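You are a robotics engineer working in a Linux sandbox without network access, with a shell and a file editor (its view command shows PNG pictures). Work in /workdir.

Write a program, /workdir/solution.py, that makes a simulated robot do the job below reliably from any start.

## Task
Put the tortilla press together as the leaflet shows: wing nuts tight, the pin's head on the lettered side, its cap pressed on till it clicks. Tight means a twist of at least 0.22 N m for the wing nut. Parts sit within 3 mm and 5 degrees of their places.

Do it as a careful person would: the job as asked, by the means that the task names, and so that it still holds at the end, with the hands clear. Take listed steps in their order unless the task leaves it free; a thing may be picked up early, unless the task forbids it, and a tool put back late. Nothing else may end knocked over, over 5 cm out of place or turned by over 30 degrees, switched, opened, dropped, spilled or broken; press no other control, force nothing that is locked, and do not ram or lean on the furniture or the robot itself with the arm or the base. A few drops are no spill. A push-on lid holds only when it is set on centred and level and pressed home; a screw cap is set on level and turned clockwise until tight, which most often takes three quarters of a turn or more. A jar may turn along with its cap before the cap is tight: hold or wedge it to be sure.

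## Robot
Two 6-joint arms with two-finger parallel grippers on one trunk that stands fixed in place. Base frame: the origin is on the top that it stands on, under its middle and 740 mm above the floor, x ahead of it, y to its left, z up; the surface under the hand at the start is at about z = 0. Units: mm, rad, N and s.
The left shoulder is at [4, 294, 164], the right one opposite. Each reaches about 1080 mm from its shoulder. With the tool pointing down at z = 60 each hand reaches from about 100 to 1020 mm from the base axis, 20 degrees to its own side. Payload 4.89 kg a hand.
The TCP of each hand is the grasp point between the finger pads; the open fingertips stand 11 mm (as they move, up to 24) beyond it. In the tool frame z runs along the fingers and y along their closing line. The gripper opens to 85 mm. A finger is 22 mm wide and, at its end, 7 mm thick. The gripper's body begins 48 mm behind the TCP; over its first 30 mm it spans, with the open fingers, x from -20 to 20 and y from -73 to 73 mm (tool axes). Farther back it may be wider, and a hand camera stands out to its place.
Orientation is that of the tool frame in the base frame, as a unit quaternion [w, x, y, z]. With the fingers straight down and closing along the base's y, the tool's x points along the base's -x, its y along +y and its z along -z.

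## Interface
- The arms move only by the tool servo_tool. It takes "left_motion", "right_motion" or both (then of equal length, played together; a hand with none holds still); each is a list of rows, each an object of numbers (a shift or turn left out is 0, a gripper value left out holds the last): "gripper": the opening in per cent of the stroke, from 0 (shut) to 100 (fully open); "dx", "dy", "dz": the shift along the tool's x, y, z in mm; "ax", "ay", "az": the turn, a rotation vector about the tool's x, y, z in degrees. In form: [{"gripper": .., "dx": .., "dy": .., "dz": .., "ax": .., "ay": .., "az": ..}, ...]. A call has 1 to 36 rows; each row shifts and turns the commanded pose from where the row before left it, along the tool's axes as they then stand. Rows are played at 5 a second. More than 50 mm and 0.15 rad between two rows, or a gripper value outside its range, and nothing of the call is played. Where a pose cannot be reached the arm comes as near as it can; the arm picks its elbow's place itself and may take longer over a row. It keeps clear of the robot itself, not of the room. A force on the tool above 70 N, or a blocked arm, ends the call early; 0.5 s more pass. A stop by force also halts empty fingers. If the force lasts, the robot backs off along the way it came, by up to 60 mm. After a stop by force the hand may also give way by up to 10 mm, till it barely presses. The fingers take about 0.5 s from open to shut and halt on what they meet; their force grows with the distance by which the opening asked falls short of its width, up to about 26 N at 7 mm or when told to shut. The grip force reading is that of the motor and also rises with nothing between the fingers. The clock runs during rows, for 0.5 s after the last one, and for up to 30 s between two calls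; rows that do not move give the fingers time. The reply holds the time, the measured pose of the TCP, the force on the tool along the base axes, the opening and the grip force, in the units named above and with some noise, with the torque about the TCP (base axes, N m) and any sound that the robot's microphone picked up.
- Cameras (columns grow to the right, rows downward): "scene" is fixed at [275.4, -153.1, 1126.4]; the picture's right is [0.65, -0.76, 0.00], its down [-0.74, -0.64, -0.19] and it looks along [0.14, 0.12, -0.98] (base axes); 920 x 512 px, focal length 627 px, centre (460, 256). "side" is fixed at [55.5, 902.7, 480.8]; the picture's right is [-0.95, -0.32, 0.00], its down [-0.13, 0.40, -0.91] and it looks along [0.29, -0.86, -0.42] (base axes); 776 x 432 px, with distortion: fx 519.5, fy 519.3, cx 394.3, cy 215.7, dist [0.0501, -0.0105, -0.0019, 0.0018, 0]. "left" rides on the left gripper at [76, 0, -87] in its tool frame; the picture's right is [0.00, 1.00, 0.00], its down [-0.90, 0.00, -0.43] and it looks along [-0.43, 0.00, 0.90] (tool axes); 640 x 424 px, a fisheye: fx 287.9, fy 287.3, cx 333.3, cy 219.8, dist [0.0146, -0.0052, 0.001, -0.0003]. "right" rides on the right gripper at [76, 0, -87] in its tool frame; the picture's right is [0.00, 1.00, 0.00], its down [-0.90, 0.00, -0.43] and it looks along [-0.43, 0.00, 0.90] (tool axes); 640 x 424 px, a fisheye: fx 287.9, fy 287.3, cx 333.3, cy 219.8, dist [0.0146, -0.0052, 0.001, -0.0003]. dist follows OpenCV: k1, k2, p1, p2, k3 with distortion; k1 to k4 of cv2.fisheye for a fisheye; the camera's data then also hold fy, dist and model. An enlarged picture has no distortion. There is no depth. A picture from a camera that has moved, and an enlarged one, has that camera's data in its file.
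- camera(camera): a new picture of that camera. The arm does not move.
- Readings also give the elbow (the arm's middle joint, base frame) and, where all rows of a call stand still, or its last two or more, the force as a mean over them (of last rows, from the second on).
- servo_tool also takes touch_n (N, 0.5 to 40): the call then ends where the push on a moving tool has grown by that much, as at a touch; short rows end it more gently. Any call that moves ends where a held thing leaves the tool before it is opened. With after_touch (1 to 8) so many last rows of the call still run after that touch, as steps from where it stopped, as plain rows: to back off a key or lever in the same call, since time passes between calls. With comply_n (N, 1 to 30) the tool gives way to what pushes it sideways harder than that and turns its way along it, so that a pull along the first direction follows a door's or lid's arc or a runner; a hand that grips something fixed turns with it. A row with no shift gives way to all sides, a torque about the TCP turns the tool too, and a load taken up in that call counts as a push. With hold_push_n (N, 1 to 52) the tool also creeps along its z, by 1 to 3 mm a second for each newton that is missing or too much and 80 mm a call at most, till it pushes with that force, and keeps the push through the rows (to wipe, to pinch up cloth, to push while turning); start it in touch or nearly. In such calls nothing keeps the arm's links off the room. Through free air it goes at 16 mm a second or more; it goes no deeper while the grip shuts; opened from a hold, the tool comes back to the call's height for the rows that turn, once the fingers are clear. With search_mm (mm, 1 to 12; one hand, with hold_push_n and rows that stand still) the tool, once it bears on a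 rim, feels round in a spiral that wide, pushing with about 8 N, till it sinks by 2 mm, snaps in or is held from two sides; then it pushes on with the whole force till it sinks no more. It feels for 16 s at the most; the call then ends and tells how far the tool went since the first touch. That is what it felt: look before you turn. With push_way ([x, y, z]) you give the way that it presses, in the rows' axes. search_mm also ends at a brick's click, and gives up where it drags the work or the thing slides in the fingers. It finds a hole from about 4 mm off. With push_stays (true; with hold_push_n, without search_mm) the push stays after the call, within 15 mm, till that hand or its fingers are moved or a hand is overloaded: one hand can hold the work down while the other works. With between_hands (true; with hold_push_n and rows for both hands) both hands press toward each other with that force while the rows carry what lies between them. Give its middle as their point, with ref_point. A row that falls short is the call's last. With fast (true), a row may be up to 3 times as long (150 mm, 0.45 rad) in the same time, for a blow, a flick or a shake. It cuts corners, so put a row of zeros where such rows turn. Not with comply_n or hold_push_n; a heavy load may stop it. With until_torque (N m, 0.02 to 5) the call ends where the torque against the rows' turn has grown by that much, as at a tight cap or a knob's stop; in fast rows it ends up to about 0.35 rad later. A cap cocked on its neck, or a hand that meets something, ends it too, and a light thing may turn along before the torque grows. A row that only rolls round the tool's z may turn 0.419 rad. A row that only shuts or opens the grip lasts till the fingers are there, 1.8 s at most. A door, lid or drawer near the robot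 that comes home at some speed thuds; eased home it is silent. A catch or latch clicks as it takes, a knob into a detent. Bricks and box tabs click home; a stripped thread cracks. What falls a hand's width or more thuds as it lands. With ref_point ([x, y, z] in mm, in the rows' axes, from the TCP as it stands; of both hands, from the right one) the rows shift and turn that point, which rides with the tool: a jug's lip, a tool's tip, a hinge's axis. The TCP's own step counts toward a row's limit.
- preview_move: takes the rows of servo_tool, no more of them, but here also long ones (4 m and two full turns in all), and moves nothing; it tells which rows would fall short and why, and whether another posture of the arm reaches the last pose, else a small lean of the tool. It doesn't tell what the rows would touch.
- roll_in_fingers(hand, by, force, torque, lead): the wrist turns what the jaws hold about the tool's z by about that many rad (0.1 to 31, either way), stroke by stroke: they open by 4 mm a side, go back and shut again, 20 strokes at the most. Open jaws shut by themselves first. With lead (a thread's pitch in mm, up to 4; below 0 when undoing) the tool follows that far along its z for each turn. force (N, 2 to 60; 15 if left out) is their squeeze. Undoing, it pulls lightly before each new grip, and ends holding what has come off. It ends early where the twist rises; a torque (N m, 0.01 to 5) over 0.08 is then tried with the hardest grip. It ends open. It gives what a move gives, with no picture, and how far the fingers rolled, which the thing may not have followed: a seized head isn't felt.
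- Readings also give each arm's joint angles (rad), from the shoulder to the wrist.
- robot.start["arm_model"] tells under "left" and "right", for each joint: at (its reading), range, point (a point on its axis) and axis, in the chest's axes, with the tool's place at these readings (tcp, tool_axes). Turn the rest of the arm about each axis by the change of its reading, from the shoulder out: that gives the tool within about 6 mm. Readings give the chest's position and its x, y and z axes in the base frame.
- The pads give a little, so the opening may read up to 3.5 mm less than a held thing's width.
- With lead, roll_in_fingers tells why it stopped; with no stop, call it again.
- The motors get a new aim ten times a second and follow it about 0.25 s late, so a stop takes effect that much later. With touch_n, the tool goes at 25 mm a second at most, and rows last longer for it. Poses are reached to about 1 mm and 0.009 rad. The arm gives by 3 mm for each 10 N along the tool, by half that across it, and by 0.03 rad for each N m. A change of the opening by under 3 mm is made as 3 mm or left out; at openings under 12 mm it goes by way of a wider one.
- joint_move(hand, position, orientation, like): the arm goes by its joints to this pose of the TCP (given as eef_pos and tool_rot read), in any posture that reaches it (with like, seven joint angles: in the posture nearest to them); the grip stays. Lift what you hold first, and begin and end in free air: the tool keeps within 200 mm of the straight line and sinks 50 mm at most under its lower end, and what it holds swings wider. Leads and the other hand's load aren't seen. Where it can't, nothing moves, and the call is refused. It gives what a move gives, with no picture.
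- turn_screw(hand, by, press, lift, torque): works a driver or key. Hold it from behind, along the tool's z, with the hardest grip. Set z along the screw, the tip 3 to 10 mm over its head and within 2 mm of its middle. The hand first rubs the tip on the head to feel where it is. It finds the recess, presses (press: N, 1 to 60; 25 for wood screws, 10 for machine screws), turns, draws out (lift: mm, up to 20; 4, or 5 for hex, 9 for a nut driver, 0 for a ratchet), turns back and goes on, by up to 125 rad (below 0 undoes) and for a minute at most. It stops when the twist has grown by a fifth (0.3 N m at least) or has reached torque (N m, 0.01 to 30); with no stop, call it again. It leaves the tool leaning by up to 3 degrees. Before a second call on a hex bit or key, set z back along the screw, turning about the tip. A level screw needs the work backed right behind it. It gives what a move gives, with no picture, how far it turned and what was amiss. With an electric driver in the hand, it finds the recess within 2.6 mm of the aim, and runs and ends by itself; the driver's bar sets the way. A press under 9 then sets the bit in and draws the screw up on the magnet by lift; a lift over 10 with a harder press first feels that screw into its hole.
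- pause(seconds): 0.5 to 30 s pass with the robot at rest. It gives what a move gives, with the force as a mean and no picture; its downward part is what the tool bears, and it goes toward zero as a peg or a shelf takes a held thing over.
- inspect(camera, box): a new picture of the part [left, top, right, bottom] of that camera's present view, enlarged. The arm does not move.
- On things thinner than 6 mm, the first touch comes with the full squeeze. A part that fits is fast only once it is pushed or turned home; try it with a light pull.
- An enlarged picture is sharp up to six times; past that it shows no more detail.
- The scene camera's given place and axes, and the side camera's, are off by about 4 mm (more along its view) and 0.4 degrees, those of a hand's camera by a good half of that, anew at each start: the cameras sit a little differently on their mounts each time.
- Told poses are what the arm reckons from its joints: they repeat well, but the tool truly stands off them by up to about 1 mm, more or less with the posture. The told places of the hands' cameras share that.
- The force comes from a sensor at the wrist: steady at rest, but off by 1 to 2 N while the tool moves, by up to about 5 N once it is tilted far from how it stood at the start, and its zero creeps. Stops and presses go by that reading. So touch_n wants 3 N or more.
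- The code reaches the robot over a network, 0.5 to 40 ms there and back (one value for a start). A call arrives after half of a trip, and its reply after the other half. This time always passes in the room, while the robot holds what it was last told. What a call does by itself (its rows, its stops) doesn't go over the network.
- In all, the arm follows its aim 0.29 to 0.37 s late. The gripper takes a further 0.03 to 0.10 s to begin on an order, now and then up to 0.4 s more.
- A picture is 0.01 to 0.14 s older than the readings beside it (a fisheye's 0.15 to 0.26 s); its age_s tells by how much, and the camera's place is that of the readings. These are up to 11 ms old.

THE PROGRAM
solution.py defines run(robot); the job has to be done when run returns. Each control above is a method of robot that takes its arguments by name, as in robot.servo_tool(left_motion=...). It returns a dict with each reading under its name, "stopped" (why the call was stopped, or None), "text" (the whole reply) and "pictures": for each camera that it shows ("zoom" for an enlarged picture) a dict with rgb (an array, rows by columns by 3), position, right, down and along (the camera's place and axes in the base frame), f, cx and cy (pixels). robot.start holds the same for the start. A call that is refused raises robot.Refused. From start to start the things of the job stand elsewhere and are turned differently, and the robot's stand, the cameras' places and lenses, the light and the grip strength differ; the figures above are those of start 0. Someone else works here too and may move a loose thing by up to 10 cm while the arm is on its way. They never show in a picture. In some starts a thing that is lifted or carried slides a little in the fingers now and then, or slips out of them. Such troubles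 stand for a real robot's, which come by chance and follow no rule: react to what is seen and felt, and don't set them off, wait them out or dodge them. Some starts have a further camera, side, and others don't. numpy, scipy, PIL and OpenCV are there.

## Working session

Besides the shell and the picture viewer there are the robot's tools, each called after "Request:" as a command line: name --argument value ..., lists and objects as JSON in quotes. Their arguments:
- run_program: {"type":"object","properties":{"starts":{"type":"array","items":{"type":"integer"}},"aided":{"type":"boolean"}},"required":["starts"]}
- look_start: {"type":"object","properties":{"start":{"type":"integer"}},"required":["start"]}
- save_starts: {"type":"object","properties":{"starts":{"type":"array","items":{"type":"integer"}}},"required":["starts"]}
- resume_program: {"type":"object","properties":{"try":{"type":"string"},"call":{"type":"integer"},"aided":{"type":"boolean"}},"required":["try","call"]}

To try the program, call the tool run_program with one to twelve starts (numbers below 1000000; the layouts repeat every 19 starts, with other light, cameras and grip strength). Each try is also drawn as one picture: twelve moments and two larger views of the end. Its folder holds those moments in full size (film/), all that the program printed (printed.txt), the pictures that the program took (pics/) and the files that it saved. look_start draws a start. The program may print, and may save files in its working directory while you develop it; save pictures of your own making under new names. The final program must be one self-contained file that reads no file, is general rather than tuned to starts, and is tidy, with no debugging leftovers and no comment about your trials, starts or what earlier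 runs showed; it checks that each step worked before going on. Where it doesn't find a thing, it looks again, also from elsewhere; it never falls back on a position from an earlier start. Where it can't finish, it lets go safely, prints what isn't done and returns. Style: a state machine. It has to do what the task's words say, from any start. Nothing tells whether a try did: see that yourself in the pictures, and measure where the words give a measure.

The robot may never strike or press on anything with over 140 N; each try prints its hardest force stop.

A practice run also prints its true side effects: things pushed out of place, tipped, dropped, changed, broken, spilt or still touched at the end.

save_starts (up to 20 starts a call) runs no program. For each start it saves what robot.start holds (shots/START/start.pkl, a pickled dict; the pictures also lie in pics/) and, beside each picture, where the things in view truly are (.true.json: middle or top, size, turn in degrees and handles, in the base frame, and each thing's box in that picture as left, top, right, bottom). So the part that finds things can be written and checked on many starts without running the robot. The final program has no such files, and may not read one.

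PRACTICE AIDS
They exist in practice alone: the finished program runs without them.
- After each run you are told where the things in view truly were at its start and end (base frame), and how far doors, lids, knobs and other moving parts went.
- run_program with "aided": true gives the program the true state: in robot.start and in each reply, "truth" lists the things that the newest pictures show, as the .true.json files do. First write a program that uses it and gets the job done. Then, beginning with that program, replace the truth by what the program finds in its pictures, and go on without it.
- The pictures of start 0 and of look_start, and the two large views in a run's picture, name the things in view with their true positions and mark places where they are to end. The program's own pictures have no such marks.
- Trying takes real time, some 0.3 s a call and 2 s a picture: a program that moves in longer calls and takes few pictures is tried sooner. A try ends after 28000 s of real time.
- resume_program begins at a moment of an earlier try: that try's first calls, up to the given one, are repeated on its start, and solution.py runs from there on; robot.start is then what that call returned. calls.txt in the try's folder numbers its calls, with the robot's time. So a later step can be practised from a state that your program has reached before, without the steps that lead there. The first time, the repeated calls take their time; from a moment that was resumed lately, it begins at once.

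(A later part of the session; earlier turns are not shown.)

```bash
cd /workdir; cat src/i_grip.py src/j_places.py
```

```text
# ---------------------------------------------------------------- choosing a grip

ANY_TILT = range(-180, 180, 15)
STEEPEST = 66.0
LIFT = 45.0
# The turns that leave a part as it is.
TWINS = {"plate": [frame()], "block": [frame()], "nut": spins(Z, 180), "lever": spins(X, 180),
         "washer": spins(Z, 15) + [turn(X, 180) @ spin for spin in spins(Z, 15)],
         "pin": spins(Z, 15), "cap": spins(Z, 15)}


class Grip:
    """A way to hold a part: the tool's pose in the part's frame, and the point between the pads."""

    def __init__(self, tool, point, width, cost):
        self.tool, self.point, self.width, self.cost = tool, np.array(point, float), width, cost


def pinches(point, camera, approach, width, pads, tilts=(0,), best_tilt=0, cost=0.0, flip_cost=0.0):
    """Grips about a point, tilted about the closing line. Pads are (aside, how far the tips reach beyond it)."""
    square = frame(point, np.column_stack([camera, np.cross(approach, camera), approach]))
    return [Grip(square @ turn(Z, flip) @ turn(Y, tilt) @ shift(aside, 0, reach - fingertip(width)), point, width,
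                 cost + flip_cost * bool(flip) + abs(tilt - best_tilt) / 25 + 0.7 * rank)
            for flip in (0, 180) for tilt in tilts for rank, (aside, reach) in enumerate(pads)]


GRIPS = {
    "plate": pinches((BAR_X, 0, 40), Y, -Z, 24, [(0, 15)]),
    "block": (pinches((BLOCK_HOLE, 0, 0), X, -Z, 24, [(0, 6), (0, 1)], ANY_TILT, flip_cost=0.5)
              + pinches((0, 0, 0), Y, -Z, 52, [(0, 5), (0, 1), (4, 2), (-4, 2)], ANY_TILT, cost=2)),
    "washer": pinches((0, 0, 0), X, -Z, 20, [(0, 2.6), (0, 0.6)], flip_cost=0.1),
    "nut": (pinches((0, 0, 5), X, -Z, 14, [(0, 2), (4, 2), (-4, 2)], ANY_TILT)
            + pinches((0, 0, 14.3), Y, -Z, 36, [(0, 7), (0, 4), (0, 2), (6, 4), (-6, 4), (7, 3), (-7, 3)], ANY_TILT, cost=1)
            + pinches((0, 0, 14), X, -Z, 4, [(0, 3.5)], cost=2)),
    "lever": [grip for x, cost in ((65, 0), (100, 3), (140, 4), (180, 6))
              for grip in pinches((x, 0, 0), -X, -Z, 22, [(0, 6), (0, 2)], range(-45, 46, 15), cost=cost, flip_cost=2)],
    "pin": pinches((0, 0, 8), Z, X, 22, [(-4, 4), (-6, 3), (-6, 0.5), (0, 5)], range(-45, 46, 15), 45, flip_cost=3),
    "cap": pinches((0, 0, 8), X, -Z, 20, [(3, 4), (0, 4), (-3, 4), (6, 4), (-6, 4), (5, 2), (-5, 2), (0, 1.5)],
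                   range(0, 181, 15), 60, flip_cost=0.1) + pinches((0, 0, 8), X, -Z, 20, [(-3, 4), (-6, 4), (-5, 2)],
                                                                   range(-165, 0, 15), -60, cost=1),
}


def levelled(kind, pose):
    """A round part's pose, spun so that its y lies level."""
    across = carry(inverse(frame(rotation=pose[:3, :3])), np.cross(Z, pose[:3, 2]))
    return pose @ turn(Z, heading(across) - 90) if len(TWINS[kind]) > 2 else pose


def approach_way(tool):
    """The steepest way down that keeps a thing between the open fingers."""
    return unit(tool[2, 1] * tool[:3, 1] - Z)


def awkwardness(arm, tool):
    """How little a tool pose is liked, for its lean and the posture that it takes."""
    if -tool[2, 2] < np.cos(np.radians(STEEPEST)) or (joints := arm.linkage.solve(tool)) is None:
        return np.inf
    reach = np.linalg.norm(tool[:2, 3] - arm.linkage.foot[:2])
    return ((angle(tool[:3, 2], -Z) / 40) ** 2 + 3 * abs(tool[2, 1]) + abs(reach - 450) / 250
            + (joints[5] / 2.6) ** 4 + (np.cos(joints[4]) / 0.75) ** 4)


def leeway(arm, tools, opening, ignore=(), others=None):
    """The hand's least gap to anything at these poses; below zero where the arm cannot pass through them."""
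    postures = [arm.reaches(tool, others, with_hand=False, width=opening) for tool in tools]
    if any(joints is None for joints in postures) or np.abs(np.diff(postures, axis=0)).max(initial=0) > 1.2:
        return -1.0
    return min(arm.room.hand_distance(tool, opening, ignore) for tool in tools)


def tightness(room_left):
    return 4 / (min(room_left, 6) + 0.3) if room_left > 0.25 else np.inf


class Stance:
    """Where a hand takes or sets a part, and how wide it opens there."""

    def __init__(self, cost, part, tool, opening):
        self.cost, self.part, self.tool, self.opening = cost, part, tool, opening


def least_cost(arm, grip, poses):
    return min((awkwardness(arm, pose @ grip.tool) for pose in poses), default=np.inf) + tightness(np.inf)


def best_stance(arm, grip, poses, rate, limit):
    """The best stance with this grip on a part at any of the poses, if one costs less than the limit.

    Rate gives the further cost and the opening for a tool pose.
    """
    rated = [(awkwardness(arm, pose @ grip.tool), pose) for pose in poses]
    best = None
    for cost, pose in sorted(rated, key=lambda entry: entry[0]):
        if cost + tightness(np.inf) >= limit:
            break
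        extra, opening = rate(arm, grip, pose @ grip.tool)
        if cost + extra < limit:
            limit = cost + extra
            best = Stance(limit, pose, pose @ grip.tool, opening)
    return best


def rate_taking(arm, grip, tool):
    path = [moved(tool, -back * approach_way(tool)) for back in (0, 10, 22, LIFT)]
    if arm.overhead(path[-1], width=grip.width + 14) is None:
        return np.inf, 0
    return min((cost + tightness(leeway(arm, path, grip.width + more)), grip.width + more)
               for more, cost in ((14, 0), (7, 1), (4, 3)))


def lies_of(thing):
    return [levelled(thing.kind, thing.pose) @ twin for twin in TWINS[thing.kind]]


class Plan:
    """How a part gets from where it lies to a pose: which arm, with which grip."""

    def __init__(self, arm, grip, take, put):
        self.arm, self.grip, self.take, self.put = arm, grip, take, put

    def passable(self, thing):
        """Whether the arm has a free way between the two stances with the thing in its fingers."""
        arm, lifted = self.arm, moved(self.take.tool, -LIFT * approach_way(self.take.tool))
        arm.load, arm.hold = thing, inverse(self.grip.tool)
        poses = arm.way_between(lifted, arm.linkage.solve(lifted), self.put.tool)
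        arm.load = None
        return poses is not None


def plan_move(thing, holds, lies, rate_lying, goals, rate_goal):
    """The best plan that takes the thing from one of the lies to one of the goals, or None.

    The holds to choose from are pairs of an arm and a grip.
    """
    options = []
    for arm, grip in holds:
        taking = least_cost(arm, grip, lies)
        if taking < np.inf:
            putting = least_cost(arm, grip, goals)
            options.append((grip.cost + taking + putting, putting, arm, grip))
    best, limit = None, 60.0
    for floor, putting_floor, arm, grip in sorted(options, key=lambda option: option[0]):
        if floor >= limit:
            break
        take = best_stance(arm, grip, lies, rate_lying, limit - grip.cost - putting_floor)
        put = take and best_stance(arm, grip, goals, rate_goal, limit - grip.cost - take.cost)
        if put and Plan(arm, grip, take, put).passable(thing):
            best, limit = Plan(arm, grip, take, put), grip.cost + take.cost + put.cost - 0.2
    return best


# ---------------------------------------------------------------- setting a part down to take it anew

# The rolls at which a part may be let go of, the handiest first; it rights itself from a slight one.
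# An unhandy roll comes with the one that the part is to be brought to next.
RESTS = {"plate": {0: None}, "lever": {0: None}, "washer": {0: None}, "pin": {95.5: None},
         "block": {0: None, 15: None, -15: None, 90: 15, -90: -15}, "nut": {0: None, 20: None, 114: 20},
         "cap": {0: None, 90: None}}


def free_spots(arms, thing):
    """A few level places for the thing, with room about them and in easy reach."""
    room = arms[0].room
    standing = np.vstack([carry(other.pose, other.shape.skin[other.shape.skin[:, 2] > BOARD_TOP + 1]
                                if other.kind in BOARDS else other.shape.skin)
                          for other in room.things if other is not thing])[:, :2]
    spots = []
    for x, y in product(range(170, 601, 25), range(-475, 476, 25)):
        around = min(np.linalg.norm(standing - (x, y), axis=1).min(),
                     room.wall_distance(np.array([[x, y, 30, 120]]))) - thing.shape.radius
        reach = min(np.linalg.norm(arm.linkage.foot[:2] - (x, y)) for arm in arms)
        if around > 15:
            way = np.linalg.norm(thing.middle[:2] - (x, y))
            spots.append((abs(reach - 450) / 3 + way / 12 - min(around, 70), x, y))
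    chosen = []
    for _, x, y in sorted(spots):
        if len(chosen) < 4 and all(np.linalg.norm(other[:2] - (x, y)) > 70 for other in chosen):
            heights = [room.height(point, [thing]) for point in circle(thing.shape.radius + 6, (x, y), 8)]
            if np.ptp(heights) < 1 and heights[0] < BASE_TOP - 5:
                chosen.append(np.array([x, y, heights[0]]))
    return chosen


def resting_poses(thing, spots, roll):
    lie = levelled(thing.kind, turn(X, roll)) @ shift(*-thing.shape.centre)
    lie = moved(lie, -Z * carry(lie, thing.shape.corners)[:, 2].min())
    return [frame(spot) @ spin @ lie @ twin for spot in spots for spin in spins(Z, 30)
            for twin in TWINS[thing.kind] if len(TWINS[thing.kind]) < 3 or abs(twin[0, 0]) > 0.99]


def rate_resting(thing):
    def rate(arm, grip, tool):
        path = [moved(tool, rise * Z) for rise in (0, 20, 45)]
        return tightness(leeway(arm, path, grip.width + 8, [thing])), grip.width + 8
    return rate


def plan_rest(arms, holds, thing):
    """The best plan to set the thing down on a free spot, in the handiest way that it can be."""
    spots, rate = free_spots(arms, thing), rate_resting(thing)
    for roll, then in RESTS[thing.kind].items():
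        goals = resting_poses(thing, spots, roll)
        if then is not None:
            onward = plan_move(thing, holds, goals, rate, resting_poses(thing, spots, then), rate)
            goals = [onward.take.part] if onward else []
        plan = plan_move(thing, holds, lies_of(thing), rate_taking, goals, rate)
        if plan:
            return plan
    return None


# ---------------------------------------------------------------- the places in the press

# For each part, in mm along its way in: the stretch over which it may meet the press, how far before that it
# hovers to be lined up, and how far short of its place the hand may stay.
ENTRIES = {"plate": (5, 6, 2.2), "block": (36, 24, 2.2), "washer": (12, 24, 4.5), "nut": (10, 24, 8),
           "lever": (32, 24, 2.2), "pin": (75, 8, 2.2), "cap": (12, 8, 6)}
STROKE_TURN, STROKE_OPENING = 180.0, 46.0


class Place:
    """Where a part goes and the way it comes in, in the base's frame.

    Its key point (in its own frame) has to line up with the landmark, a piece of the base seen at the sight points.
    """

    def __init__(self, name, kind, pose, way, key, landmark, sights):
        self.name, self.kind, self.pose, self.way = name, kind, pose, way
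        self.key, self.landmark, self.sights = np.array(key, float), landmark, np.array(sights, float)
        self.entry, self.hover, self.slack = ENTRIES[kind]
        self.twins = spins(Z, 15) if kind == "nut" else TWINS[kind]
        self.thing = None


def press_places():
    """The places in the leaflet's order."""
    tips = {side: (STUD_X, side * STUD_Y, STUD_TOP) for side in SIDES}
    names = {1: "plain", -1: "lettered"}
    places = [Place("top plate", "plate", shift(AXLE_X, 0, BASE_TOP), -Z, (0, 0, 9),
                    Shape([stud_solid(side) for side in SIDES], spacing=0.5), list(tips.values()))]
    for kind, title, x, z, key in (("block", "bearing block", STUD_X - BLOCK_HOLE, BASE_TOP + 12, (BLOCK_HOLE, 0, -12)),
                                   ("washer", "washer", STUD_X, BLOCK_TOP + 1, (0, 0, 0)),
                                   ("nut", "wing nut", STUD_X, BLOCK_TOP + 2, (0, 0, 0))):
        places += [Place(f"{title} on the {names[side]} side", kind, shift(x, side * STUD_Y, z), -Z, key,
                         STUDS[side], [tips[side]]) for side in SIDES]
    pivot, lying = shift(PIVOT_X, 0, PIVOT_Z), turn(X, -90)
    return places + [
        Place("lever", "lever", pivot, -Z, (0, 0, 0), POST, [(PIVOT_X, 0, 112)]),
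        Place("lever pin", "pin", pivot @ lying @ shift(z=-POST_HALF - PIN_HEAD), Y, (0, 0, PIN_LENGTH), POST,
              [(PIVOT_X, -POST_HALF - 7, PIVOT_Z + 5)]),
        Place("pin cap", "cap", pivot @ lying @ shift(z=POST_HALF + 1), -Y, (0, 0, 0), POST,
              [(PIVOT_X, POST_HALF + 7, PIVOT_Z + 5)])]


def placing_path(place, tool, way):
    """The tool poses that putting a part in its place passes through, the last one first."""
    if place.kind == "washer":
        tool = moved(tool, -3 * way)
    path = [moved(tool, -back * way) for back in (0, place.entry / 2, place.entry + 3, place.entry + place.hover)]
    if place.kind == "nut":
        return [moved(tool, 3 * Z) @ turn(Z, degrees) for degrees in np.linspace(STROKE_TURN + 10, 20, 6)] + path[1:]
    return [moved(tool, 25 * Z)] + path if abs(way[2]) < 0.5 else path


def backing_tools(head):
    """Poses in which shut fingers bear on the pin's head, whose face has this pose."""
    tools = []
    for spin, flip, tilt in product(spins(Z, 20), SIDES, (0, 20, 40, 60)):
        lean = np.radians(tilt)
        corner = np.array([6 * flip, 0, fingertip(0) - (5 if tilt else 9)])
        contact = corner + 5 * np.array([flip * np.cos(lean), 0, np.sin(lean)])
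        square = frame(rotation=np.column_stack([flip * Z, -flip * Y, X]))
        tools.append(head @ spin @ square @ turn(Y, flip * tilt) @ shift(*-contact))
    return tools


def backing(arm, pin, partner_tools):
    """The handiest pose for backing the pin while the other hand is at those poses, with its cost."""
    head = levelled("pin", pin.pose)
    others = np.vstack([arm.partner.body(arm.partner.linkage.solve(tool)) for tool in partner_tools])
    for cost, tool in sorted(((awkwardness(arm, tool), tool) for tool in backing_tools(head)),
                             key=lambda option: option[0])[:24]:
        path = [moved(tool, back * head[:3, 2]) for back in (6, 0, -12)]
        if (cost < np.inf and leeway(arm, path, 0, [pin], others) > 1.5
                and arm.overhead(path[-1], others, 0) is not None):
            return cost, tool
    return np.inf, None


def rate_placing(place, room, thing):
    way = room.first("base").pose[:3, :3] @ place.way

    def rate(arm, grip, tool):
        path = placing_path(place, tool, way)
        openings = ((STROKE_OPENING, 0),) if place.kind == "nut" else ((grip.width + 9, 0), (grip.width + 4, 1))
        if arm.overhead(path[-1], width=grip.width) is None:
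            return np.inf, 0
        cost, opening = min((extra + tightness(leeway(arm, path, opening, [thing])), opening)
                            for opening, extra in openings)
        if place.kind == "cap" and cost < np.inf:
            cost += backing(arm.partner, room.first("pin"), [moved(tool, 5 * way), path[-1]])[0]
        return cost, opening
    return rate


def fit_for_placing(kind, grip):
    """A nut has to be held square to be turned."""
    return kind != "nut" or (grip.tool[2, 2] < -0.99 and np.linalg.norm(inverse(grip.tool)[:2, 3]) < 3.8)
```

```bash
cd /workdir; cat src/k_skills.py
```

```text
# ---------------------------------------------------------------- looking closely

# Where to look at a part, as points in its frame and the size round them.
DETAILS = {"plate": [((0, 52, 9), 70), ((0, -52, 9), 70), ((BAR_X, 0, 30), 170)],
           "lever": [((10, 0, 0), 80), ((70, 0, 0), 110)], "pin": [((0, 0, 15), 60), ((0, 0, 70), 70)]}


def details(thing):
    whole = [(thing.shape.centre, 2 * thing.shape.radius + 24)]
    return [(carry(thing.pose, point), size) for point, size in DETAILS.get(thing.kind, whole)]


def best_fit(thing, starts, views, reach, spread):
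    """The best fit of the thing near any of the start poses: (support, pose)."""
    fits = []
    for start in starts:
        for pose in (start, slide(thing.shape, [start], views, reach, thing)[0]):
            pose = fit_small(thing.kind, pose, views, (3, 2, 1.2, 0.7), thing, spread)
            fits.append((support(thing.shape, pose, views, thing, 0.6), pose))
    return max(fits, key=lambda fit: fit[0])


def examine(arm, thing):
    """Look closely at how a loose thing lies. Gives the share of its edges that the pictures bear out."""
    if thing.kind == "plate":
        views = look_twice(arm, thing.middle, 270, thing=thing)
        share, pose = best_fit(thing, [thing.pose], views, (10, 10, 10), (4, 4, 4, 2, 2, 3))
    elif thing.kind == "lever":
        aslant = Z + 0.7 * thing.pose[:3, 1] * np.sign(thing.pose[0, 1])
        views = [look(arm, carry(thing.pose, (x, 0, 12)), 110, way, thing=thing)
                 for x, way in ((20, Z), (20, aslant), (218, aslant), (218, Z))]
        middle = shift(*thing.shape.centre)
        starts = [thing.pose @ middle @ spin @ turn(X, roll) @ inverse(middle)
                  for spin in spins(Z, 180) for roll in (0, 8, -8)]
        share, pose = best_fit(thing, starts, views, (8, 8, 10), (4, 4, 4, 6, 6, 3))
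    else:
        views = look_twice(arm, thing.middle, 2 * thing.shape.radius + 40, thing=thing)
        fits = [identify(thing.kind, lies, views, thing.middle, (13, 13, 8), 0.9, thing)[0] for lies in LIES[thing.kind]]
        share, pose = max(fits, key=lambda fit: fit[0])
    if share > SURE[thing.kind]:
        thing.pose, thing.examined = pose, True
        for board in arm.room.things:
            if board.kind in BOARDS and thing.shape.radius < 30:
                board.pose = refine([(board.shape, view) for view in views], board.pose, frame(thing.middle),
                                    (0.3, 0.3, 0.1, 0.01, 0.01, 0.05), (3, 2, 1.2), board)
    return share


def confirm(arm, thing):
    """From just above, see that the thing still lies where it was, and sharpen its pose."""
    views = [arm.zoom(point, size + 10) for point, size in details(thing)]
    share, pose = best_fit(thing, [thing.pose], views, (4, 4, 0), (3, 3, 0.1, 0.2, 0.2, 3))
    if share < SURE[thing.kind] - 0.1:
        raise Mishap(f"the {thing.kind} is no longer where it was seen")
    thing.pose = pose


def measure_hold(arm, grip):
    """See how the load sits between the fingers, where it may have slid or swung."""
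    load = arm.load
    views = [arm.zoom(point, size) for point, size in details(load)]
    sights, pinch = [(load.shape, view) for view in views], shift(*carry(inverse(grip.tool), grip.point))
    pivot, round_sided = arm.pose @ pinch, load.kind in ("washer", "nut", "cap")

    def fit(start, spread):
        pose = refine(sights, start, pivot, spread, (3, 2, 1.2, 0.7, 0.5), load, load.pose)
        return support(load.shape, pose, views, load, 0.5), pose

    share, pose = fit(load.pose, (2, 0.2, 0.25, 0.5, 1, 1))
    if share < SURE[load.kind] + 0.1:
        starts = [pivot @ turn(Y, swing) @ shift(aside, 0, out) @ turn(X, roll) @ inverse(pivot) @ load.pose
                  for swing in (0, 4, -4, 10, -10, 20, -20, 35, -35) for aside in (0, 4, -4) for out in (0, 4)
                  for roll in ((0, 10, -10) if round_sided else (0,))]
        starts.sort(key=lambda start: -support(load.shape, start, views, load, 1.5))
        spread = (3, 0.3, 3, 8, 12, 8) if round_sided else (4, 0.3, 4, 1, 12, 2)
        looser = max((fit(start, spread) for start in starts[:10]), key=lambda entry: entry[0])
        share, pose = looser if looser[0] > share + 0.06 else (share, pose)
    if share < SURE[load.kind] - 0.2 or abs(arm.width - arm.held_width) > 3:
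        raise Mishap(f"the {load.kind} does not sit in the fingers as it should")
    arm.hold, load.pose = inverse(arm.pose) @ pose, pose


def locate_base(base, place, views):
    """The base's pose, most closely at the landmark of this place; None where that does not show."""
    pivot = base.pose @ shift(*place.sights.mean(0))
    rough = slide(base.shape, [base.pose], views, (9, 9, 2), base)[0]
    rough = refine([(base.shape, view) for view in views], rough, pivot, (3, 3, 1, 0.01, 0.01, 0.5), (3, 2, 1.2), base)
    spread = (1, 1, 1, 0.01, 0.01, 0.5 if len(place.sights) > 1 else 0.01)
    fits = []
    for start in (base.pose, rough):
        pose = slide(place.landmark, [start], views, (2.4, 2.4, 2.4), base, 0.3)[0]
        pose = refine([(place.landmark, view) for view in views], pose, pivot, spread, (0.8, 0.5, 0.4), base)
        fits.append((support(place.landmark, pose, views, base, 0.35), pose))
    share, pose = max(fits, key=lambda fit: fit[0])
    return pose if share > 0.45 else None


def misplacement(place, base, pose):
    """By how many mm and degrees a part at this pose is off its place."""
    target, centre = base.pose @ place.pose, SHAPES[place.kind].centre
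    distance = max(np.linalg.norm(carry(target, point) - carry(pose, point)) for point in (centre, (0, 0, 0)))
    if len(place.twins) > 2:
        return distance, min(angle(pose[:3, 2], (target @ twin)[:3, 2]) for twin in place.twins)
    return distance, min(gap(pose, target @ twin)[1] for twin in place.twins)


# ---------------------------------------------------------------- taking and letting go

def shortfall(arm, goal, way):
    return float((goal[:3, 3] - arm.pose[:3, 3]) @ way)


def lower(arm, goal, way, force=5.0, beyond=0.0):
    """Go along the way to the goal, or till a touch. Gives the mm by which the hand stayed short."""
    touched = arm.feel(way * (shortfall(arm, goal, way) + beyond), force)
    short = shortfall(arm, goal, way)
    if touched:
        arm.glide(moved(arm.pose, -0.5 * way))
    return short


def feel_round(arm, goal, way):
    """With the load on a rim, feel for the hole and push it in. Gives the mm by which the hand stayed short."""
    arm.call([{}, {}], hold_push_n=9, search_mm=3, push_way=(way @ arm.pose[:3, :3]).tolist())
    astray = np.linalg.norm(np.cross(goal[:3, 3] - arm.pose[:3, 3], way))
    return shortfall(arm, goal, way) if astray < 4.5 and abs(arm.width - arm.held_width) < 1.5 else np.inf


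def take(arm, thing, grip, stance):
    """Grip the thing and lift it."""
    spin = inverse(thing.pose) @ stance.part
    way = approach_way(stance.tool)
    arm.open(max(stance.opening, 44))
    arm.travel(moved(stance.tool, -LIFT * way))
    confirm(arm, thing)
    stance.part = thing.pose @ spin
    tool = stance.part @ grip.tool
    arm.open(stance.opening)
    arm.settle(moved(tool, -22 * way), (0, 0, 15), way, 0.6)
    grazing = thing.kind == "washer" and arm.room.hand_distance(tool, grip.width, [thing]) < 1
    if lower(arm, tool, way, *((3.5, 3.0) if grazing else ())) > 2.5:
        raise Trouble(f"the fingers met something on their way to the {thing.kind}")
    arm.shut()
    if not max(grip.width - 4.5, 0.8) < arm.width < grip.width + 3:
        raise Trouble(f"the fingers did not close on the {thing.kind}")
    astray = twist(untwist(inverse(arm.pose) @ tool) * (1, 0, 1, 0, 1, 0))
    arm.load, arm.hold, arm.held_width = thing, astray @ inverse(grip.tool), arm.width
    arm.follow(between(arm.pose, moved(arm.pose, -10 * way), 3) + [moved(arm.pose, -back * way) for back in (20, 32, LIFT)])
    measure_hold(arm, grip)


def release(arm, opening=0.0):
    """Open the fingers and draw the hand away."""
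    way = approach_way(arm.pose)
    arm.load = None
    arm.open(max(opening, arm.width + 6))
    arm.follow([moved(arm.pose, -back * way) for back in (4, 10, 20, 32, LIFT)])


def set_down(arm, stance):
    """Put the load down where the stance has it, however it now sits in the fingers."""
    thing = arm.load
    tool = moved(stance.tool, carry(stance.part, thing.shape.centre) - carry(stance.tool @ arm.hold, thing.shape.centre))
    if max(gap(arm.pose, moved(tool, 25 * Z)) / np.array([30, 5])) < 1:
        arm.glide(moved(tool, 25 * Z))
    else:
        arm.travel(moved(tool, 25 * Z))
    lower(arm, tool, -Z, 3.5, 2.0)
    release(arm, stance.opening)
    thing.examined = False


# ---------------------------------------------------------------- fastening

NUT_TORQUE = 0.33
HUB_GRIP_HEIGHT = 29.5
PITCH = 1.0
CAP_FORCE = 32.0
GIVE = 0.22


def start_thread(arm):
    """Give the nut on the stud's tip half a turn. Tells whether the thread then holds it against a light pull."""
    down = -arm.pose[2, :3]
    row = dict(zip(("ax", "ay", "az"), (down * STROKE_TURN / 24).tolist()))
    reply = arm.call([row] * 24 + [{}] * 2, hold_push_n=3, push_way=down.tolist(), until_torque=0.2,
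                     ref_point=arm.hold[:3, 3].tolist())
    pushing = arm.force[2]
    arm.glide(moved(arm.pose, 3.4 * Z), 1.2)
    holds = pushing - arm.force[2] > 5
    print("thread", pushing, arm.force, reply["stopped"])
    arm.glide(moved(arm.pose, -2.2 * Z))
    return holds and not reply["stopped"]


def regrip_nut(arm, point, back):
    """Let go of the nut, roll back by so many degrees, and grip it across its hub with the TCP at the point.

    Gives the twist that the wrist reads with nothing in the fingers.
    """
    count = int(back // 23) + 1
    arm.call([{"gripper": 100 * STROKE_OPENING / STROKE}, {}] + [{"az": -back / count}] * count + [{}] * 2)
    idle, square = arm.torque[2], upright(point, heading(-arm.pose[:3, 0]))
    distance, degrees = gap(arm.pose, square)
    rows = rows_through(arm.pose, between(arm.pose, square)) + [{}] * 2 if distance > 0.8 or degrees > 1 else []
    arm.call(rows + [{"gripper": 0}, {}])
    if arm.width < 0.8:
        raise Trouble("the wing nut has come off the stud")
    return idle


def screw_down(arm, seat):
    """Turn the started nut, stroke by stroke, and its last degrees in small steps. Tells whether it got tight
    on its seat.
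    """
    nut, arm.load = arm.load, None
    back = (heading(nut.pose[:3, 0]) - heading(-arm.pose[:3, 0]) - 10) % 180 + 10
    height, left, snug = nut.pose[2, 3] - seat[2], 0.0, False
    for _ in range(60):
        if left < 3:
            idle = regrip_nut(arm, seat + (max(height, 0) + HUB_GRIP_HEIGHT) * Z, back)
            left, back = left + back, STROKE_TURN
        before, count = heading(arm.pose[:3, 0]), int(left // 15) + 1
        if snug:
            reply = arm.call([{"az": 4}, {}, {}])
        else:
            reply = arm.call([{"az": left / count}] * count + [{}], until_torque=0.1)
        turned = (before - heading(arm.pose[:3, 0]) + 30) % 360 - 30
        left, height = left - turned, height - PITCH * turned / 360
        print("stroke", snug, round(left), round(height, 1), arm.pose[:3, 3] - seat, arm.force, round(arm.torque[2] - idle, 2), arm.width)
        if snug and arm.torque[2] - idle > NUT_TORQUE:
            return abs(height) < 2.5
        snug = bool(reply["stopped"]) or arm.torque[2] - idle > 0.08
    return False


def press_together(arm, goal, way):
    """Push the held cap along the way while the other hand pushes back as hard. Tells whether it clicked."""
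    hands, ways = (arm, arm.partner), (way, -way)

    def push_with(force):
        steps = [np.clip(GIVE * (force - push), -8, 2) for push in pushes]
        rows = [rows_through(hand.pose, [moved(hand.pose, step * along)]) + [{}] * 3
                for hand, step, along in zip(hands, steps, ways)]
        heard = str(arm.call(*rows).get("heard"))
        return "snap" in heard or "click" in heard

    clicked = False
    for _ in range(40):
        pushes = [(hand.idle_force - hand.force) @ along for hand, along in zip(hands, ways)]
        print("press", np.array(pushes), shortfall(arm, goal, way), arm.partner.pose[:3, 3] @ way)
        if clicked or min(pushes) > CAP_FORCE or shortfall(arm, goal, way) < -7:
            break
        clicked = push_with(max(min(pushes), 0) + 4.5)
    push_with(0)
    return clicked
```

```bash
cd /workdir; cat dev/harness.py; cat dev/lib.py; cat dev/calls.py dev/show.py dev/brief.sh dev/mk.py
```

```text
# ================================================================ DEV HARNESS
import resource, pickle, time, traceback, sys, base64, zlib
SNAP = None
class Tap:
    def __init__(s, robot):
        s.r, s.start, s.Refused, s.n, s.last, s.calls = robot, robot.start, robot.Refused, 0, robot.start, []
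        if SNAP: s.start = {**robot.start, **SNAP['start']}; s.n = SNAP['n']
        s.truth = {}
        s.see(robot.start)
    def see(s, r):
        t = r.get('truth')
        if t: s.truth = t
    def __getattr__(s, name):
        f = getattr(s.r, name)
        def call(**kw):
            s.n += 1
            r = f(**kw); s.see(r)
            if 't' in r: s.last = r
            for p in r.get('pictures', {}).values(): p['call'] = s.n
            s.calls.append((s.n, name, kw, {k: v for k, v in r.items() if k != 'pictures'}))
            heard = [l for l in r.get('text', '').split('\n') if 'click' in l or 'thud' in l or 'crack' in l or 'sound' in l or 'heard' in l]
            if r.get('stopped') or heard: print(f"   [{s.n}] {str(r.get('stopped'))[11:70]} {heard or ''}")
            return r
        return call
_view_init = View.__init__
def _vi(self, picture, *a, **k):
    _view_init(self, picture, *a, **k); self.call = picture.get('call'); self.width = CUR.get('width', 85)
View.__init__ = _vi
CUR = {}
_picture = Arm.picture
def _pic(self, box):
    CUR['width'] = round(self.width); return _picture(self, box)
Arm.picture = _pic
def shape_key(shape):
    return next((k for k, v in SHAPES.items() if v is shape), None)
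def pack(view, skip=None):
    return dict(call=view.call, pose=view.pose, f=view.focal, c=view.centre + .5, tool=view.blockers[0][2], width=view.width,
                in_hand=[(shape_key(s), p) for o, s, p in view.blockers[1:] if o is not skip], capsules=view.capsules)
LOG = []
SUP = []
_support = support
def support(shape, pose, views, *a, **k):
    q = _support(shape, pose, views, *a, **k)
    if CUR.get('on'): SUP.append((q, pose, views))
    return q
def six(p): return untwist(p) * [1, 1, 1, 57.3, 57.3, 57.3]
def traced(name, subject):
    f = globals()[name]
    def g(*a, **k):
        CUR['on'] = True; SUP.clear(); th = subject(*a); before = th.pose.copy(); err = None
        try: r = f(*a, **k); return r
        except Trouble as e: err = e; r = None; raise
        finally:
            pose = r if name == 'locate_base' and r is not None else r[1] if name == 'best_fit' and r else th.pose
            hit = [e for e in SUP if e[1] is pose] or sorted(SUP, key=lambda e: e[0])
            if hit:
                q, pose, views = hit[-1]
                ref = shift(*(a[1].sights.mean(0) if name == 'locate_base' else th.shape.centre))
                print(f"   {name} {th.kind} q={q:.2f} moved {six(inverse(before @ ref) @ pose @ ref).round(1)} pics {[v.call for v in views]}", err or '')
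                LOG.append(dict(what='fit', name=name, kind=th.kind, q=q, pose=pose, before=before, views=[pack(v, th) for v in views], n=CUR['tap'].n))
            CUR['on'] = False; SUP.clear()
    globals()[name] = g
traced('examine', lambda arm, th: th); traced('confirm', lambda arm, th: th); traced('measure_hold', lambda arm, g: arm.load); traced('locate_base', lambda b, *a: b)
_best_fit = best_fit
traced('best_fit', lambda th, *a: th); _traced_fit = best_fit
def best_fit(*a): return _best_fit(*a) if CUR.get('on') else _traced_fit(*a)
def save(tap):
    pickle.dump(dict(log=LOG, calls=tap.calls, start={k: v for k, v in tap.start.items() if k != 'pictures'}), open('log.pkl', 'wb'))
np.set_printoptions(precision=2, suppress=True, linewidth=200)
def true_pose(e):
    kind = {'press base': 'base', 'top plate': 'plate', 'press lever': 'lever', 'lever pin': 'pin', 'bearing block': 'block', 'pin cap': 'cap',
            'wing nut': 'nut', 'press leaflet': 'leaflet'}.get(e['name'], e['name'])
    R = turn(Z, e['yaw'] + (90 if kind == 'leaflet' else 0))
    if kind == 'pin': R = R @ turn(X, -90)
    elif e['tilt'] > 30: R = R @ turn(X, e['tilt'])
    return kind, moved(R @ shift(*-SHAPES[kind].centre), e['centre'])
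def setup(robot):
    tap = Tap(robot); room = Room()
    arms = [Arm(tap, n, room) for n in ('left', 'right')]
    arms[0].partner, arms[1].partner = arms[::-1]
    return tap, room, arms
def snapshot(job, tap):
    st = {k: tap.start[k] for k in ('arm_model', 'chest position')}
    st['pictures'] = {h: dict({k: v for k, v in tap.start['pictures'][h].items() if k != 'rgb'}, rgb=np.zeros((424, 640, 0), np.uint8)) for h in ('left', 'right')}
    T = job.room.things
    return dict(n=tap.n, start=st, things=[(t.kind, t.pose, t.examined) for t in T], walls=(job.room.front, job.room.right),
                places=[T.index(p.thing) if p.thing else None for p in job.places], mounts=[a.mount for a in job.arms])
def restore(job):
    for k, p, e in SNAP['things']: job.room.things.append(Thing(k, twist(untwist(p)))); job.room.things[-1].examined = e
    job.room.front, job.room.right = SNAP['walls']
    for p, i in zip(job.places, SNAP['places']): p.thing = None if i is None else job.room.things[i]
    for a, m in zip(job.arms, SNAP['mounts']): a.mount = m
STOP_AFTER = None
class Enough(BaseException): pass
def run(robot):
    out = sys.stdout; sys.stdout = open('trace.txt', 'w')
    try: run_job(robot)
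    finally: sys.stdout.close(); sys.stdout = out
    print(*[l[:150] for l in open('trace.txt').read().split('\n') if l.startswith(('setback', 'not done', 'end', 'Trace'))], sep='\n')
def run_job(robot):
    tap = CUR['tap'] = Tap(robot); job = Job(tap)
    def wrap(name):
        f = getattr(job, name)
        def g():
            if name == 'choose':
                LOG.append(dict(what='snap', snap=snapshot(job, tap))); save(tap)
                if STOP_AFTER is not None and len(job.placed) >= STOP_AFTER: raise Enough
            print(f"{name} call {tap.n} t={tap.last.get('t', 0):.0f} cpu={time.process_time():.0f} mem={resource.getrusage(0).ru_maxrss // 1024}", job.place.name if name == 'inspect' else '', flush=True)
            r = f()
            if name == 'make_plan':
                p = job.plan; print(f"   plan {p.arm.name} staging={job.staging} w{p.grip.width} g{p.grip.cost:.1f} take {p.take.cost:.1f}/{angle(p.take.tool[:3,2],-Z):.0f}deg/o{p.take.opening} put {p.put.cost:.1f}/{angle(p.put.tool[:3,2],-Z):.0f}deg")
            if name == 'survey': print('   ', '; '.join(f'{t.kind} {t.middle.round().astype(int).tolist()}' for t in job.room.things if t not in job.placed))
            return r
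        setattr(job, name, g)
    for name, f in list(vars(Job).items()):
        if callable(f) and f.__code__.co_argcount == 1 and name not in ('run',) and not name.startswith('_') and name not in NOT_STATES: wrap(name)
    if SNAP: restore(job); job.get_ready = lambda: job.choose
    try: job.run()
    except Enough: pass
    except Exception: traceback.print_exc(file=sys.stdout)
    save(tap); print('end t', tap.last.get('t'), 'calls', tap.n)
NOT_STATES = ('count_miss',)
import glob,pickle,json,sys,os,time
sys.path.insert(0,'/workdir/dev')
exec(compile(''.join(open(f).read() for f in sorted(glob.glob('/workdir/src/*.py'))),'all','exec'))
from mont import mont
def start(s): return pickle.load(open(f'/workdir/shots/{s}/start.pkl','rb'))
def campose(p):
    R=np.column_stack([p['right'],p['down'],p['along']]); u,_,v=np.linalg.svd(R); return frame(p['position'],u@v)
def draw(view,items,g=.7):
    im=np.ascontiguousarray((255*(view.rgb[:,:,::-1]/255.)**g).astype(np.uint8))
    for it in items:
        shape,pose=it[:2]; thing=it[2] if len(it)>2 else None
        for u in view.outline(shape,pose,thing)[1]: cv2.circle(im,tuple(int(v) for v in u*16),14,(0,255,0),-1,cv2.LINE_AA,4)
    return im
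from truth import things
def ortho_p(p,x0=-200,x1=850,y0=-850,y1=750,res=3,z=0):
    xs=np.arange(x1,x0,-res);ys=np.arange(y1,y0,-res)
    P=np.stack(np.broadcast_arrays(xs[:,None],ys[None,:],z),-1).astype(float)
    c=carry(inverse(campose(p)),P.reshape(-1,3))
    if p.get('model','')=='fisheye' or (p.get('dist') is not None and len(p['dist'])==4):
        r=np.hypot(c[:,0],c[:,1]);th=np.arctan2(r,c[:,2]);k=p['dist']
        td=th*(1+k[0]*th**2+k[1]*th**4+k[2]*th**6+k[3]*th**8)
        u=c[:,:2]*(td/np.maximum(r,1e-9))[:,None]*(p['f'],p['fy'])+(p['cx'],p['cy'])
    else: u=c[:,:2]/np.maximum(c[:,2:],1)*p['f']+(p['cx'],p['cy'])
    u=(u-.5).reshape(len(xs),len(ys),2).astype(np.float32)
    return cv2.remap(np.ascontiguousarray(p['rgb'][:,:,::-1]),u[...,0],u[...,1],cv2.INTER_LINEAR)
def runlog(d):
    D=pickle.load(open(f'/workdir/runs/{d}/log.pkl','rb')); D['dir']=d; return D
def png(d,call):
    return np.ascontiguousarray(cv2.imread(pngs(d)[call])[:,:,::-1])
@lru_cache(None)
def pngs(d):
    fs=sorted((f for f in glob.glob(f'/workdir/runs/{d}/pics/*.png') if not os.path.basename(f).startswith('000')),key=lambda f:int(os.path.basename(f).split('_')[0]))
    cs=[c[0] for c in runlog(d)['calls'] if c[1] in('inspect','camera')]
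    return dict(zip(cs[::-1],fs[::-1]))
def unpack(d,v,width=85):
    if 'in_hand' in v: return View(dict(rgb=png(d,v['call']),f=v['f'],cx=v['c'][0],cy=v['c'][1]),v['pose'],[(None,jaws(v['width'])[0],v['tool'])]+[(None,SHAPES[k],p) for k,p in v['in_hand']],v['capsules'])
    return View(dict(rgb=png(d,v['call']),f=v['f'],cx=v['c'][0],cy=v['c'][1]),v['pose'],[(None,jaws(width)[0],v['tool'])],[])
def gam(rgb,g=.7): return np.ascontiguousarray((255*(rgb[:,:,::-1]/255.)**g).astype(np.uint8))
DATA={int(d.split('start')[1]):os.path.basename(d) for d in glob.glob('/workdir/runs/00[79]_start*')}
def surveys(d):
    D=runlog(d); out=[]; st=D['start']; Ls={h:Linkage(st['arm_model'][h],np.array(st['chest position'])) for h in('left','right')}
    for e in D['log']:
        if e['what']=='survey':
            v=unpack(d,e['view'])
            r=[c[3] for c in D['calls'] if c[0]<e['view']['call'] and c[1]=='servo_tool'][-1]
            v.capsules=np.vstack([MAST]+[Ls[h].capsules(np.delete(r[h+'_joint angles'],2))[0][:4] for h in Ls]); out.append(v)
    return out
KIND={'press base':'base','top plate':'plate','press lever':'lever','lever pin':'pin','bearing block':'block','pin cap':'cap','wing nut':'nut','press leaflet':'leaflet'}
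def truths(d,kind):
    return [e for l in runlog(d)['log'] if l['what']=='truth' for e in l['things'] if KIND.get(e['name'],e['name'])==kind]
def wides(d):
    return [(dict(e['pic'],rgb=png(d,e['pic']['call'])),e['pose']) for e in runlog(d)['log'] if e['what']=='wide']

def camera_pose(picture):
    axes = np.column_stack([picture["right"], picture["down"], picture["along"]])
    return frame(picture["position"], Rotation.from_matrix(axes).as_matrix())



def state(d,call):
    """Job with the room of the last snapshot before the call, fits applied, and the arms as read then."""
    D=runlog(d); snap=[e['snap'] for e in D['log'] if e['what']=='snap' and e['snap']['n']<=call][-1]
    class R:
        start={**D['start'],**snap['start']}; Refused=KeyError
    job=Job(R)
    for k,p,e in snap['things']: job.room.things.append(Thing(k,p)); job.room.things[-1].examined=e
    job.room.front,job.room.right=snap['walls']
    for p,i in zip(job.places,snap['places']): p.thing=None if i is None else job.room.things[i]
    job.place=next((p for p in job.places if not p.thing),None)
    for a,m in zip(job.arms,snap['mounts']): a.mount=m
    r=[c[3] for c in D['calls'] if c[0]<=call and c[1]=='servo_tool'][-1]
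    for a in job.arms: a.note(r)
    for e in D['log']:
        if e['what']=='fit' and snap['n']<e['n']<=call and e['q']>.5:
            t=min(job.room.all(e['kind']),key=lambda t:np.linalg.norm(t.pose[:3,3]-e['before'][:3,3]))
            if e['kind']=='base': job.move_base(e['pose'])
            else: t.pose=e['pose']; job.thing=t
    return job
def why(arm,joints,width=None):
    capsules,tool=arm.linkage.capsules(joints); hand=arm.hand(tool,width); whole=np.vstack([beads(capsules[2:]),hand])
    return dict(own=round(separation(np.vstack([beads(capsules[5:]),hand]),capsules[:3])-OWN_MARGIN),own2=round(separation(hand,capsules[4:6])+12-OWN_MARGIN),
      mast=round(separation(whole,MAST)-PARTNER_MARGIN),partner=round(separation(whole,arm.partner.body())-PARTNER_MARGIN),wall=round(arm.room.wall_distance(whole)-WALL_MARGIN),
      thing=min((round(t.distance(whole)-THING_MARGIN),t.kind) for t in arm.room.things if t is not arm.load))
np.set_printoptions(precision=2,suppress=True,linewidth=200)
def view_at(d,n,job=None):
    D=runlog(d) if isinstance(d,str) else d; d=D['dir']
    snap=[e['snap'] for e in D['log'] if e['what']=='snap'][0]
    c=[c for c in D['calls'] if c[0]==n][0]; h=c[2]['camera']
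    class R: start={**D['start'],**snap['start']}
    job=Job(R); r=[c[3] for c in D['calls'] if c[0]<=n and c[1]=='servo_tool'][-1]
    for a,m in zip(job.arms,snap['mounts']): a.mount=m; a.note(r)
    arm=job.arms[h=='right']; j=json.load(open(pngs(d)[n][:-3]+'json')); pic=dict(j,rgb=png(d,n))
    R.inspect=staticmethod(lambda **k: dict(pictures=dict(zoom=pic)))
    return arm.picture(c[2]['box'])
def survey_calls(d):
    cs=[c[0] for c in runlog(d)['calls'] if c[1]=='inspect' and list(c[2]['box'])==[203,0,463,258]]
    return [cs[i:i+5] for i in range(0,len(cs),5)]
from lib import *
np.set_printoptions(precision=2,suppress=True,linewidth=200)
d=sys.argv[1]; D=runlog(d); a,b=int(sys.argv[2]),int(sys.argv[3])
def P(r,h):
    w,x,y,z=r[h+'_tool_rot']; return frame(r[h+'_eef_pos'],Rotation.from_quat([x,y,z,w]).as_matrix())
last=None
for n,name,kw,r in D['calls']:
    if name!='servo_tool': continue
    if a<=n<=b and last:
        for h in('left','right'):
            rows=kw.get(h+'_motion')
            if not rows: continue
            T=P(last,h)
            for q in rows: T=T@twist(np.array([q.get(k,0) for k in('dx','dy','dz','ax','ay','az')])*[1,1,1,np.pi/180,np.pi/180,np.pi/180])
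            print(n,h[0],len(rows),'cmd',T[:3,3]-P(last,h)[:3,3],'got',P(r,h)[:3,3]-P(last,h)[:3,3],'at',r[h+'_eef_pos'],round(heading(-P(r,h)[:3,0])),'F',r[h+'_wrist_force'],r[h+'_width'],[k[:6] for k in kw if 'motion' not in k],[q['gripper'] for q in rows if 'gripper' in q] or '','STOP' if r['stopped'] else '')
    last=r
# usage: show.py run n1,n2 [width]  -> my/a.png with the fits that used those picture calls
from lib import *
d=sys.argv[1]; D=runlog(d); ims=[]; W=int(sys.argv[3]) if len(sys.argv)>3 else 380
for n in map(int,sys.argv[2].split(',')):
    E=[e for e in D['log'] if e['what']=='fit' and any(v['call']==n for v in e['views'])]
    if not E: ims.append(gam(png(d,n))); continue
    e=E[-1]; pv=[v for v in e['views'] if v['call']==n][0]; v=unpack(d,pv)
    ims.append(cv2.putText(draw(v,[(SHAPES[e['kind']],e['pose'])]),f"{n} {e['name']} {e['q']:.2f}",(4,26),0,.9,(0,255,255),2))
cv2.imwrite('/workdir/my/a.png',mont(ims,min(len(ims),1520//W),W))
#!/bin/bash
# brief.sh run [starts]: one line per start
cd /workdir; for d in runs/$1_start*; do echo "== $d"; grep -E '^(short|thread|setback|not done|   plan.*staging=True)|crack|thud|Traceback' $d/trace.txt | cut -c1-110 | sed -E 's/(short.* -?[0-9]+\.[0-9])[0-9]*/\1/; s/^short //; s/thread ([-0-9.]+) \[.* ([-0-9.]+) *\]/T\1,\2/; s/   plan /P/; s/staging=True //; s/ None//' | paste -sd'|' | sed 's/  */ /g; s/ on the / /g; s/ side//g'; done
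# usage: mk.py [stop_after] [run dir] [number of parts placed]   -> dev build; prints the call to resume from
import sys,pickle,base64,zlib,subprocess
tail=f"STOP_AFTER={sys.argv[1] if len(sys.argv)>1 else None}\n"
if len(sys.argv)>2:
    S=[e['snap'] for e in pickle.load(open(f'/workdir/runs/{sys.argv[2]}/log.pkl','rb'))['log'] if e['what']=='snap']
    s=[s for s in S if sum(p is not None for p in s['places'])==int(sys.argv[3])][int(sys.argv[4]) if len(sys.argv)>4 else 0]
    tail+=f"SNAP=pickle.loads(zlib.decompress(base64.b64decode({base64.b64encode(zlib.compress(pickle.dumps(s)))!r})))\n"; print('resume at call',s['n'])
import os
if os.environ.get('EXTRA'): tail+=open(os.environ['EXTRA']).read()
open('/tmp/tail.py','w').write(tail); subprocess.run(['/workdir/dev/build.sh','/tmp/tail.py'])
```

```bash
cd /workdir; grep -n "" runs/019_start17/trace.txt | tail -90 | cut -c1-220
```

```text
163:   [297] row 3 (right hand): the torque grew by the amount asked; th 
164:stroke False 84 -0.2 [-0.36 -0.71 30.07] [-0.9  0.4 -0.2] -0.16 13.4
165:stroke True 80 -0.2 [-0.36 -0.71 30.07] [-0.21  0.53 -0.18] -0.01 13.1
166:   [299] row 2 (right hand): the torque grew by the amount asked; th 
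167:stroke False 79 -0.2 [-0.46 -0.61 30.07] [-0.4  0.7  0. ] -0.17 13.1
168:stroke True 76 -0.2 [-0.46 -0.61 30.07] [-0.53  0.14 -0.07] 0.23 12.8
169:stroke True 72 -0.2 [-0.56 -0.61 30.07] [-0.06 -0.38 -0.27] 0.73 14.1
170:tick_off call 303 t=540 cpu=41 mem=294 
171:choose call 303 t=540 cpu=41 mem=294 
172:inspect call 303 t=540 cpu=41 mem=294 wing nut on the lettered side
173:   examine nut q=0.88 moved [ 4.2  1.4  3.5 -1.  -3.4  2.2] pics [306, 308] 
174:make_plan call 308 t=546 cpu=42 mem=294 
175:   plan right staging=False w36 g1.0 take 1.0/1deg/o50 put 0.7/0deg
176:sight_place call 309 t=550 cpu=42 mem=294 
177:   locate_base base q=0.84 moved [ 1.6 -0.4 -0.6  0.   0.   0.5] pics [311, 313] 
178:pick call 313 t=556 cpu=43 mem=294 
179:   confirm nut q=0.92 moved [ 0.6 -0.8  0.  -0.1  0.   0. ] pics [316] 
180:   measure_hold nut q=0.82 moved [ 0.2  0.1  0.  -0.9 -0.3 -1.2] pics [323] 
181:align call 323 t=575 cpu=43 mem=294 
182:   measure_hold nut q=0.91 moved [ 0.1 -0.  -0.  -0.2 -0.2 -0.2] pics [325] 
183:   locate_base base q=0.84 moved [ 0.  -0.1  0.7  0.  -0.  -0. ] pics [311, 313, 326] 
184:insert call 326 t=578 cpu=43 mem=294 
185:   [329] row 7 (right hand): the force on the tool changed by as muc 
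186:short 6.177737360544384
187:screw call 330 t=585 cpu=43 mem=294 
188:thread 3.46 [ 0.2   1.49 -8.11] None
189:stroke False 0 5.4 [-0.5  -0.73 34.33] [-3.1  0.7 -0.6] 0.03 14.1
190:stroke False 0 4.9 [-0.5   0.17 34.23] [-0.5  0.1 -0.6] -0.01 13.1
191:stroke False 0 4.4 [-1.   -0.83 34.23] [-3.  -2.6 -0.5] 0.03 13.1
192:stroke False 1 3.9 [-1.5  -0.83 33.63] [-3.6 -2.6  0.9] 0.03 13.1
193:stroke False 0 3.4 [-1.5  -1.43 33.13] [-7.1 -6.8  2.2] 0.05 13.1
194:stroke False 0 2.9 [-1.4  -0.93 32.93] [-3.3 -3.  -0.7] 0.03 13.1
195:stroke False 0 2.4 [-1.5  -1.33 31.33] [-3.9 -6.2  0. ] 0.05 13.1
196:stroke False 0 1.9 [-1.3  -1.43 31.93] [-3.1 -5.7  1.8] 0.02 13.1
197:stroke False 0 1.4 [-1.5  -1.23 31.33] [-3.2 -5.8 -0.4] 0.04 13.1
198:stroke False 0 0.9 [-1.3  -1.73 30.03] [-3.5 -6.5 -0.3] 0.05 13.1
199:stroke False 0 0.4 [-1.2  -1.43 30.13] [-3.4 -3.5  0.8] 0.04 13.1
200:   [369] row 9 (right hand): the torque grew by the amount asked; th 
201:stroke False 67 0.1 [-0.3  -1.03 29.93] [-0.1 -0.6 -0.7] -0.11 13.1
202:stroke True 63 0.1 [-0.4  -0.93 29.93] [-0.92  0.48 -0.25] 0.05 13.1
203:   [371] row 3 (right hand): the torque grew by the amount asked; th 
204:stroke False 55 0.1 [-0.4  -1.03 29.93] [-0.9  0.5 -0.5] -0.14 13.4
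205:stroke True 51 0.1 [-0.4  -1.03 29.93] [-1.17 -0.28 -0.54] -0.03 13.4
206:   [373] row 3 (right hand): the torque grew by the amount asked; th 
207:stroke False 42 0.0 [-0.5  -1.03 29.93] [-1.3  0.2 -0.4] -0.16 13.4
208:stroke True 38 0.0 [-0.5  -1.03 29.93] [-1.17  0.64 -0.75] -0.03 13.4
209:   [375] row 3 (right hand): the torque grew by the amount asked; th 
210:stroke False 31 0.0 [-0.6  -0.93 29.93] [-1.1  0.1 -0.3] -0.17 13.4
211:stroke True 28 0.0 [-0.6  -0.93 29.93] [-0.68  0.63 -0.25] -0.04 13.1
212:   [377] row 3 (right hand): the torque grew by the amount asked; th 
213:stroke False 22 -0.0 [-0.6  -0.83 29.93] [-1.6  0.1  0. ] -0.15 13.4
214:stroke True 19 -0.0 [-0.6  -0.83 29.93] [-0.97  0.46 -1.  ] -0.04 13.4
215:   [379] row 3 (right hand): the torque grew by the amount asked; th 
216:stroke False 12 -0.0 [-0.7  -0.83 29.93] [-1.   0.8  0.1] -0.2 13.1
217:stroke True 8 -0.0 [-0.7  -0.83 29.93] [-1.16  0.39 -0.86] 0.16 12.8
218:stroke True 5 -0.1 [-0.7  -0.73 29.93] [-0.52  0.39 -0.11] 0.67 14.1
219:tick_off call 383 t=715 cpu=44 mem=294 
220:choose call 383 t=715 cpu=44 mem=294 
221:inspect call 383 t=715 cpu=44 mem=294 lever
222:   examine lever q=0.98 moved [ 0.  -1.4 -0.1 -2.9  0.  -0.2] pics [386, 388, 390, 392] 
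223:make_plan call 392 t=728 cpu=45 mem=294 
224:   plan left staging=False w22 g1.9 take 3.5/30deg/o36 put 1.5/30deg
225:sight_place call 393 t=733 cpu=45 mem=294 
226:   locate_base base q=0.88 moved [ 1.5 -1.4  0.   0.  -0.   0. ] pics [395, 397] 
227:pick call 397 t=740 cpu=46 mem=294 
228:   confirm lever q=0.99 moved [-0.7  0.   0.1  0.   0.2  0.1] pics [400, 401] 
229:   measure_hold lever q=0.98 moved [ 0.4  0.1  0.2 -0.1 -0.4  0.1] pics [408, 409] 
230:align call 409 t=757 cpu=46 mem=294 
231:setback: the left arm fell short
232:recover call 410 t=758 cpu=46 mem=294 
233:setback: the left arm fell short
234:recover call 411 t=759 cpu=46 mem=294 
235:setback: the left arm fell short
236:recover call 412 t=760 cpu=46 mem=294 
237:setback: the left arm fell short
238:recover call 413 t=761 cpu=46 mem=294 
239:setback: the left arm fell short
240:recover call 414 t=762 cpu=46 mem=294 
241:setback: the left arm fell short
242:recover call 415 t=763 cpu=47 mem=294 
243:setback: the left arm fell short
244:give_up call 416 t=764 cpu=47 mem=294 
245:   [418] row 11 (left hand): the force on the tool changed by as muc 
246:finish call 421 t=779 cpu=47 mem=294 
247:setback: the left arm fell short
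248:report call 422 t=780 cpu=47 mem=294 
249:not done: the lever
250:not done: the lever pin
251:not done: the pin cap
252:end t 780.2 calls 422
```

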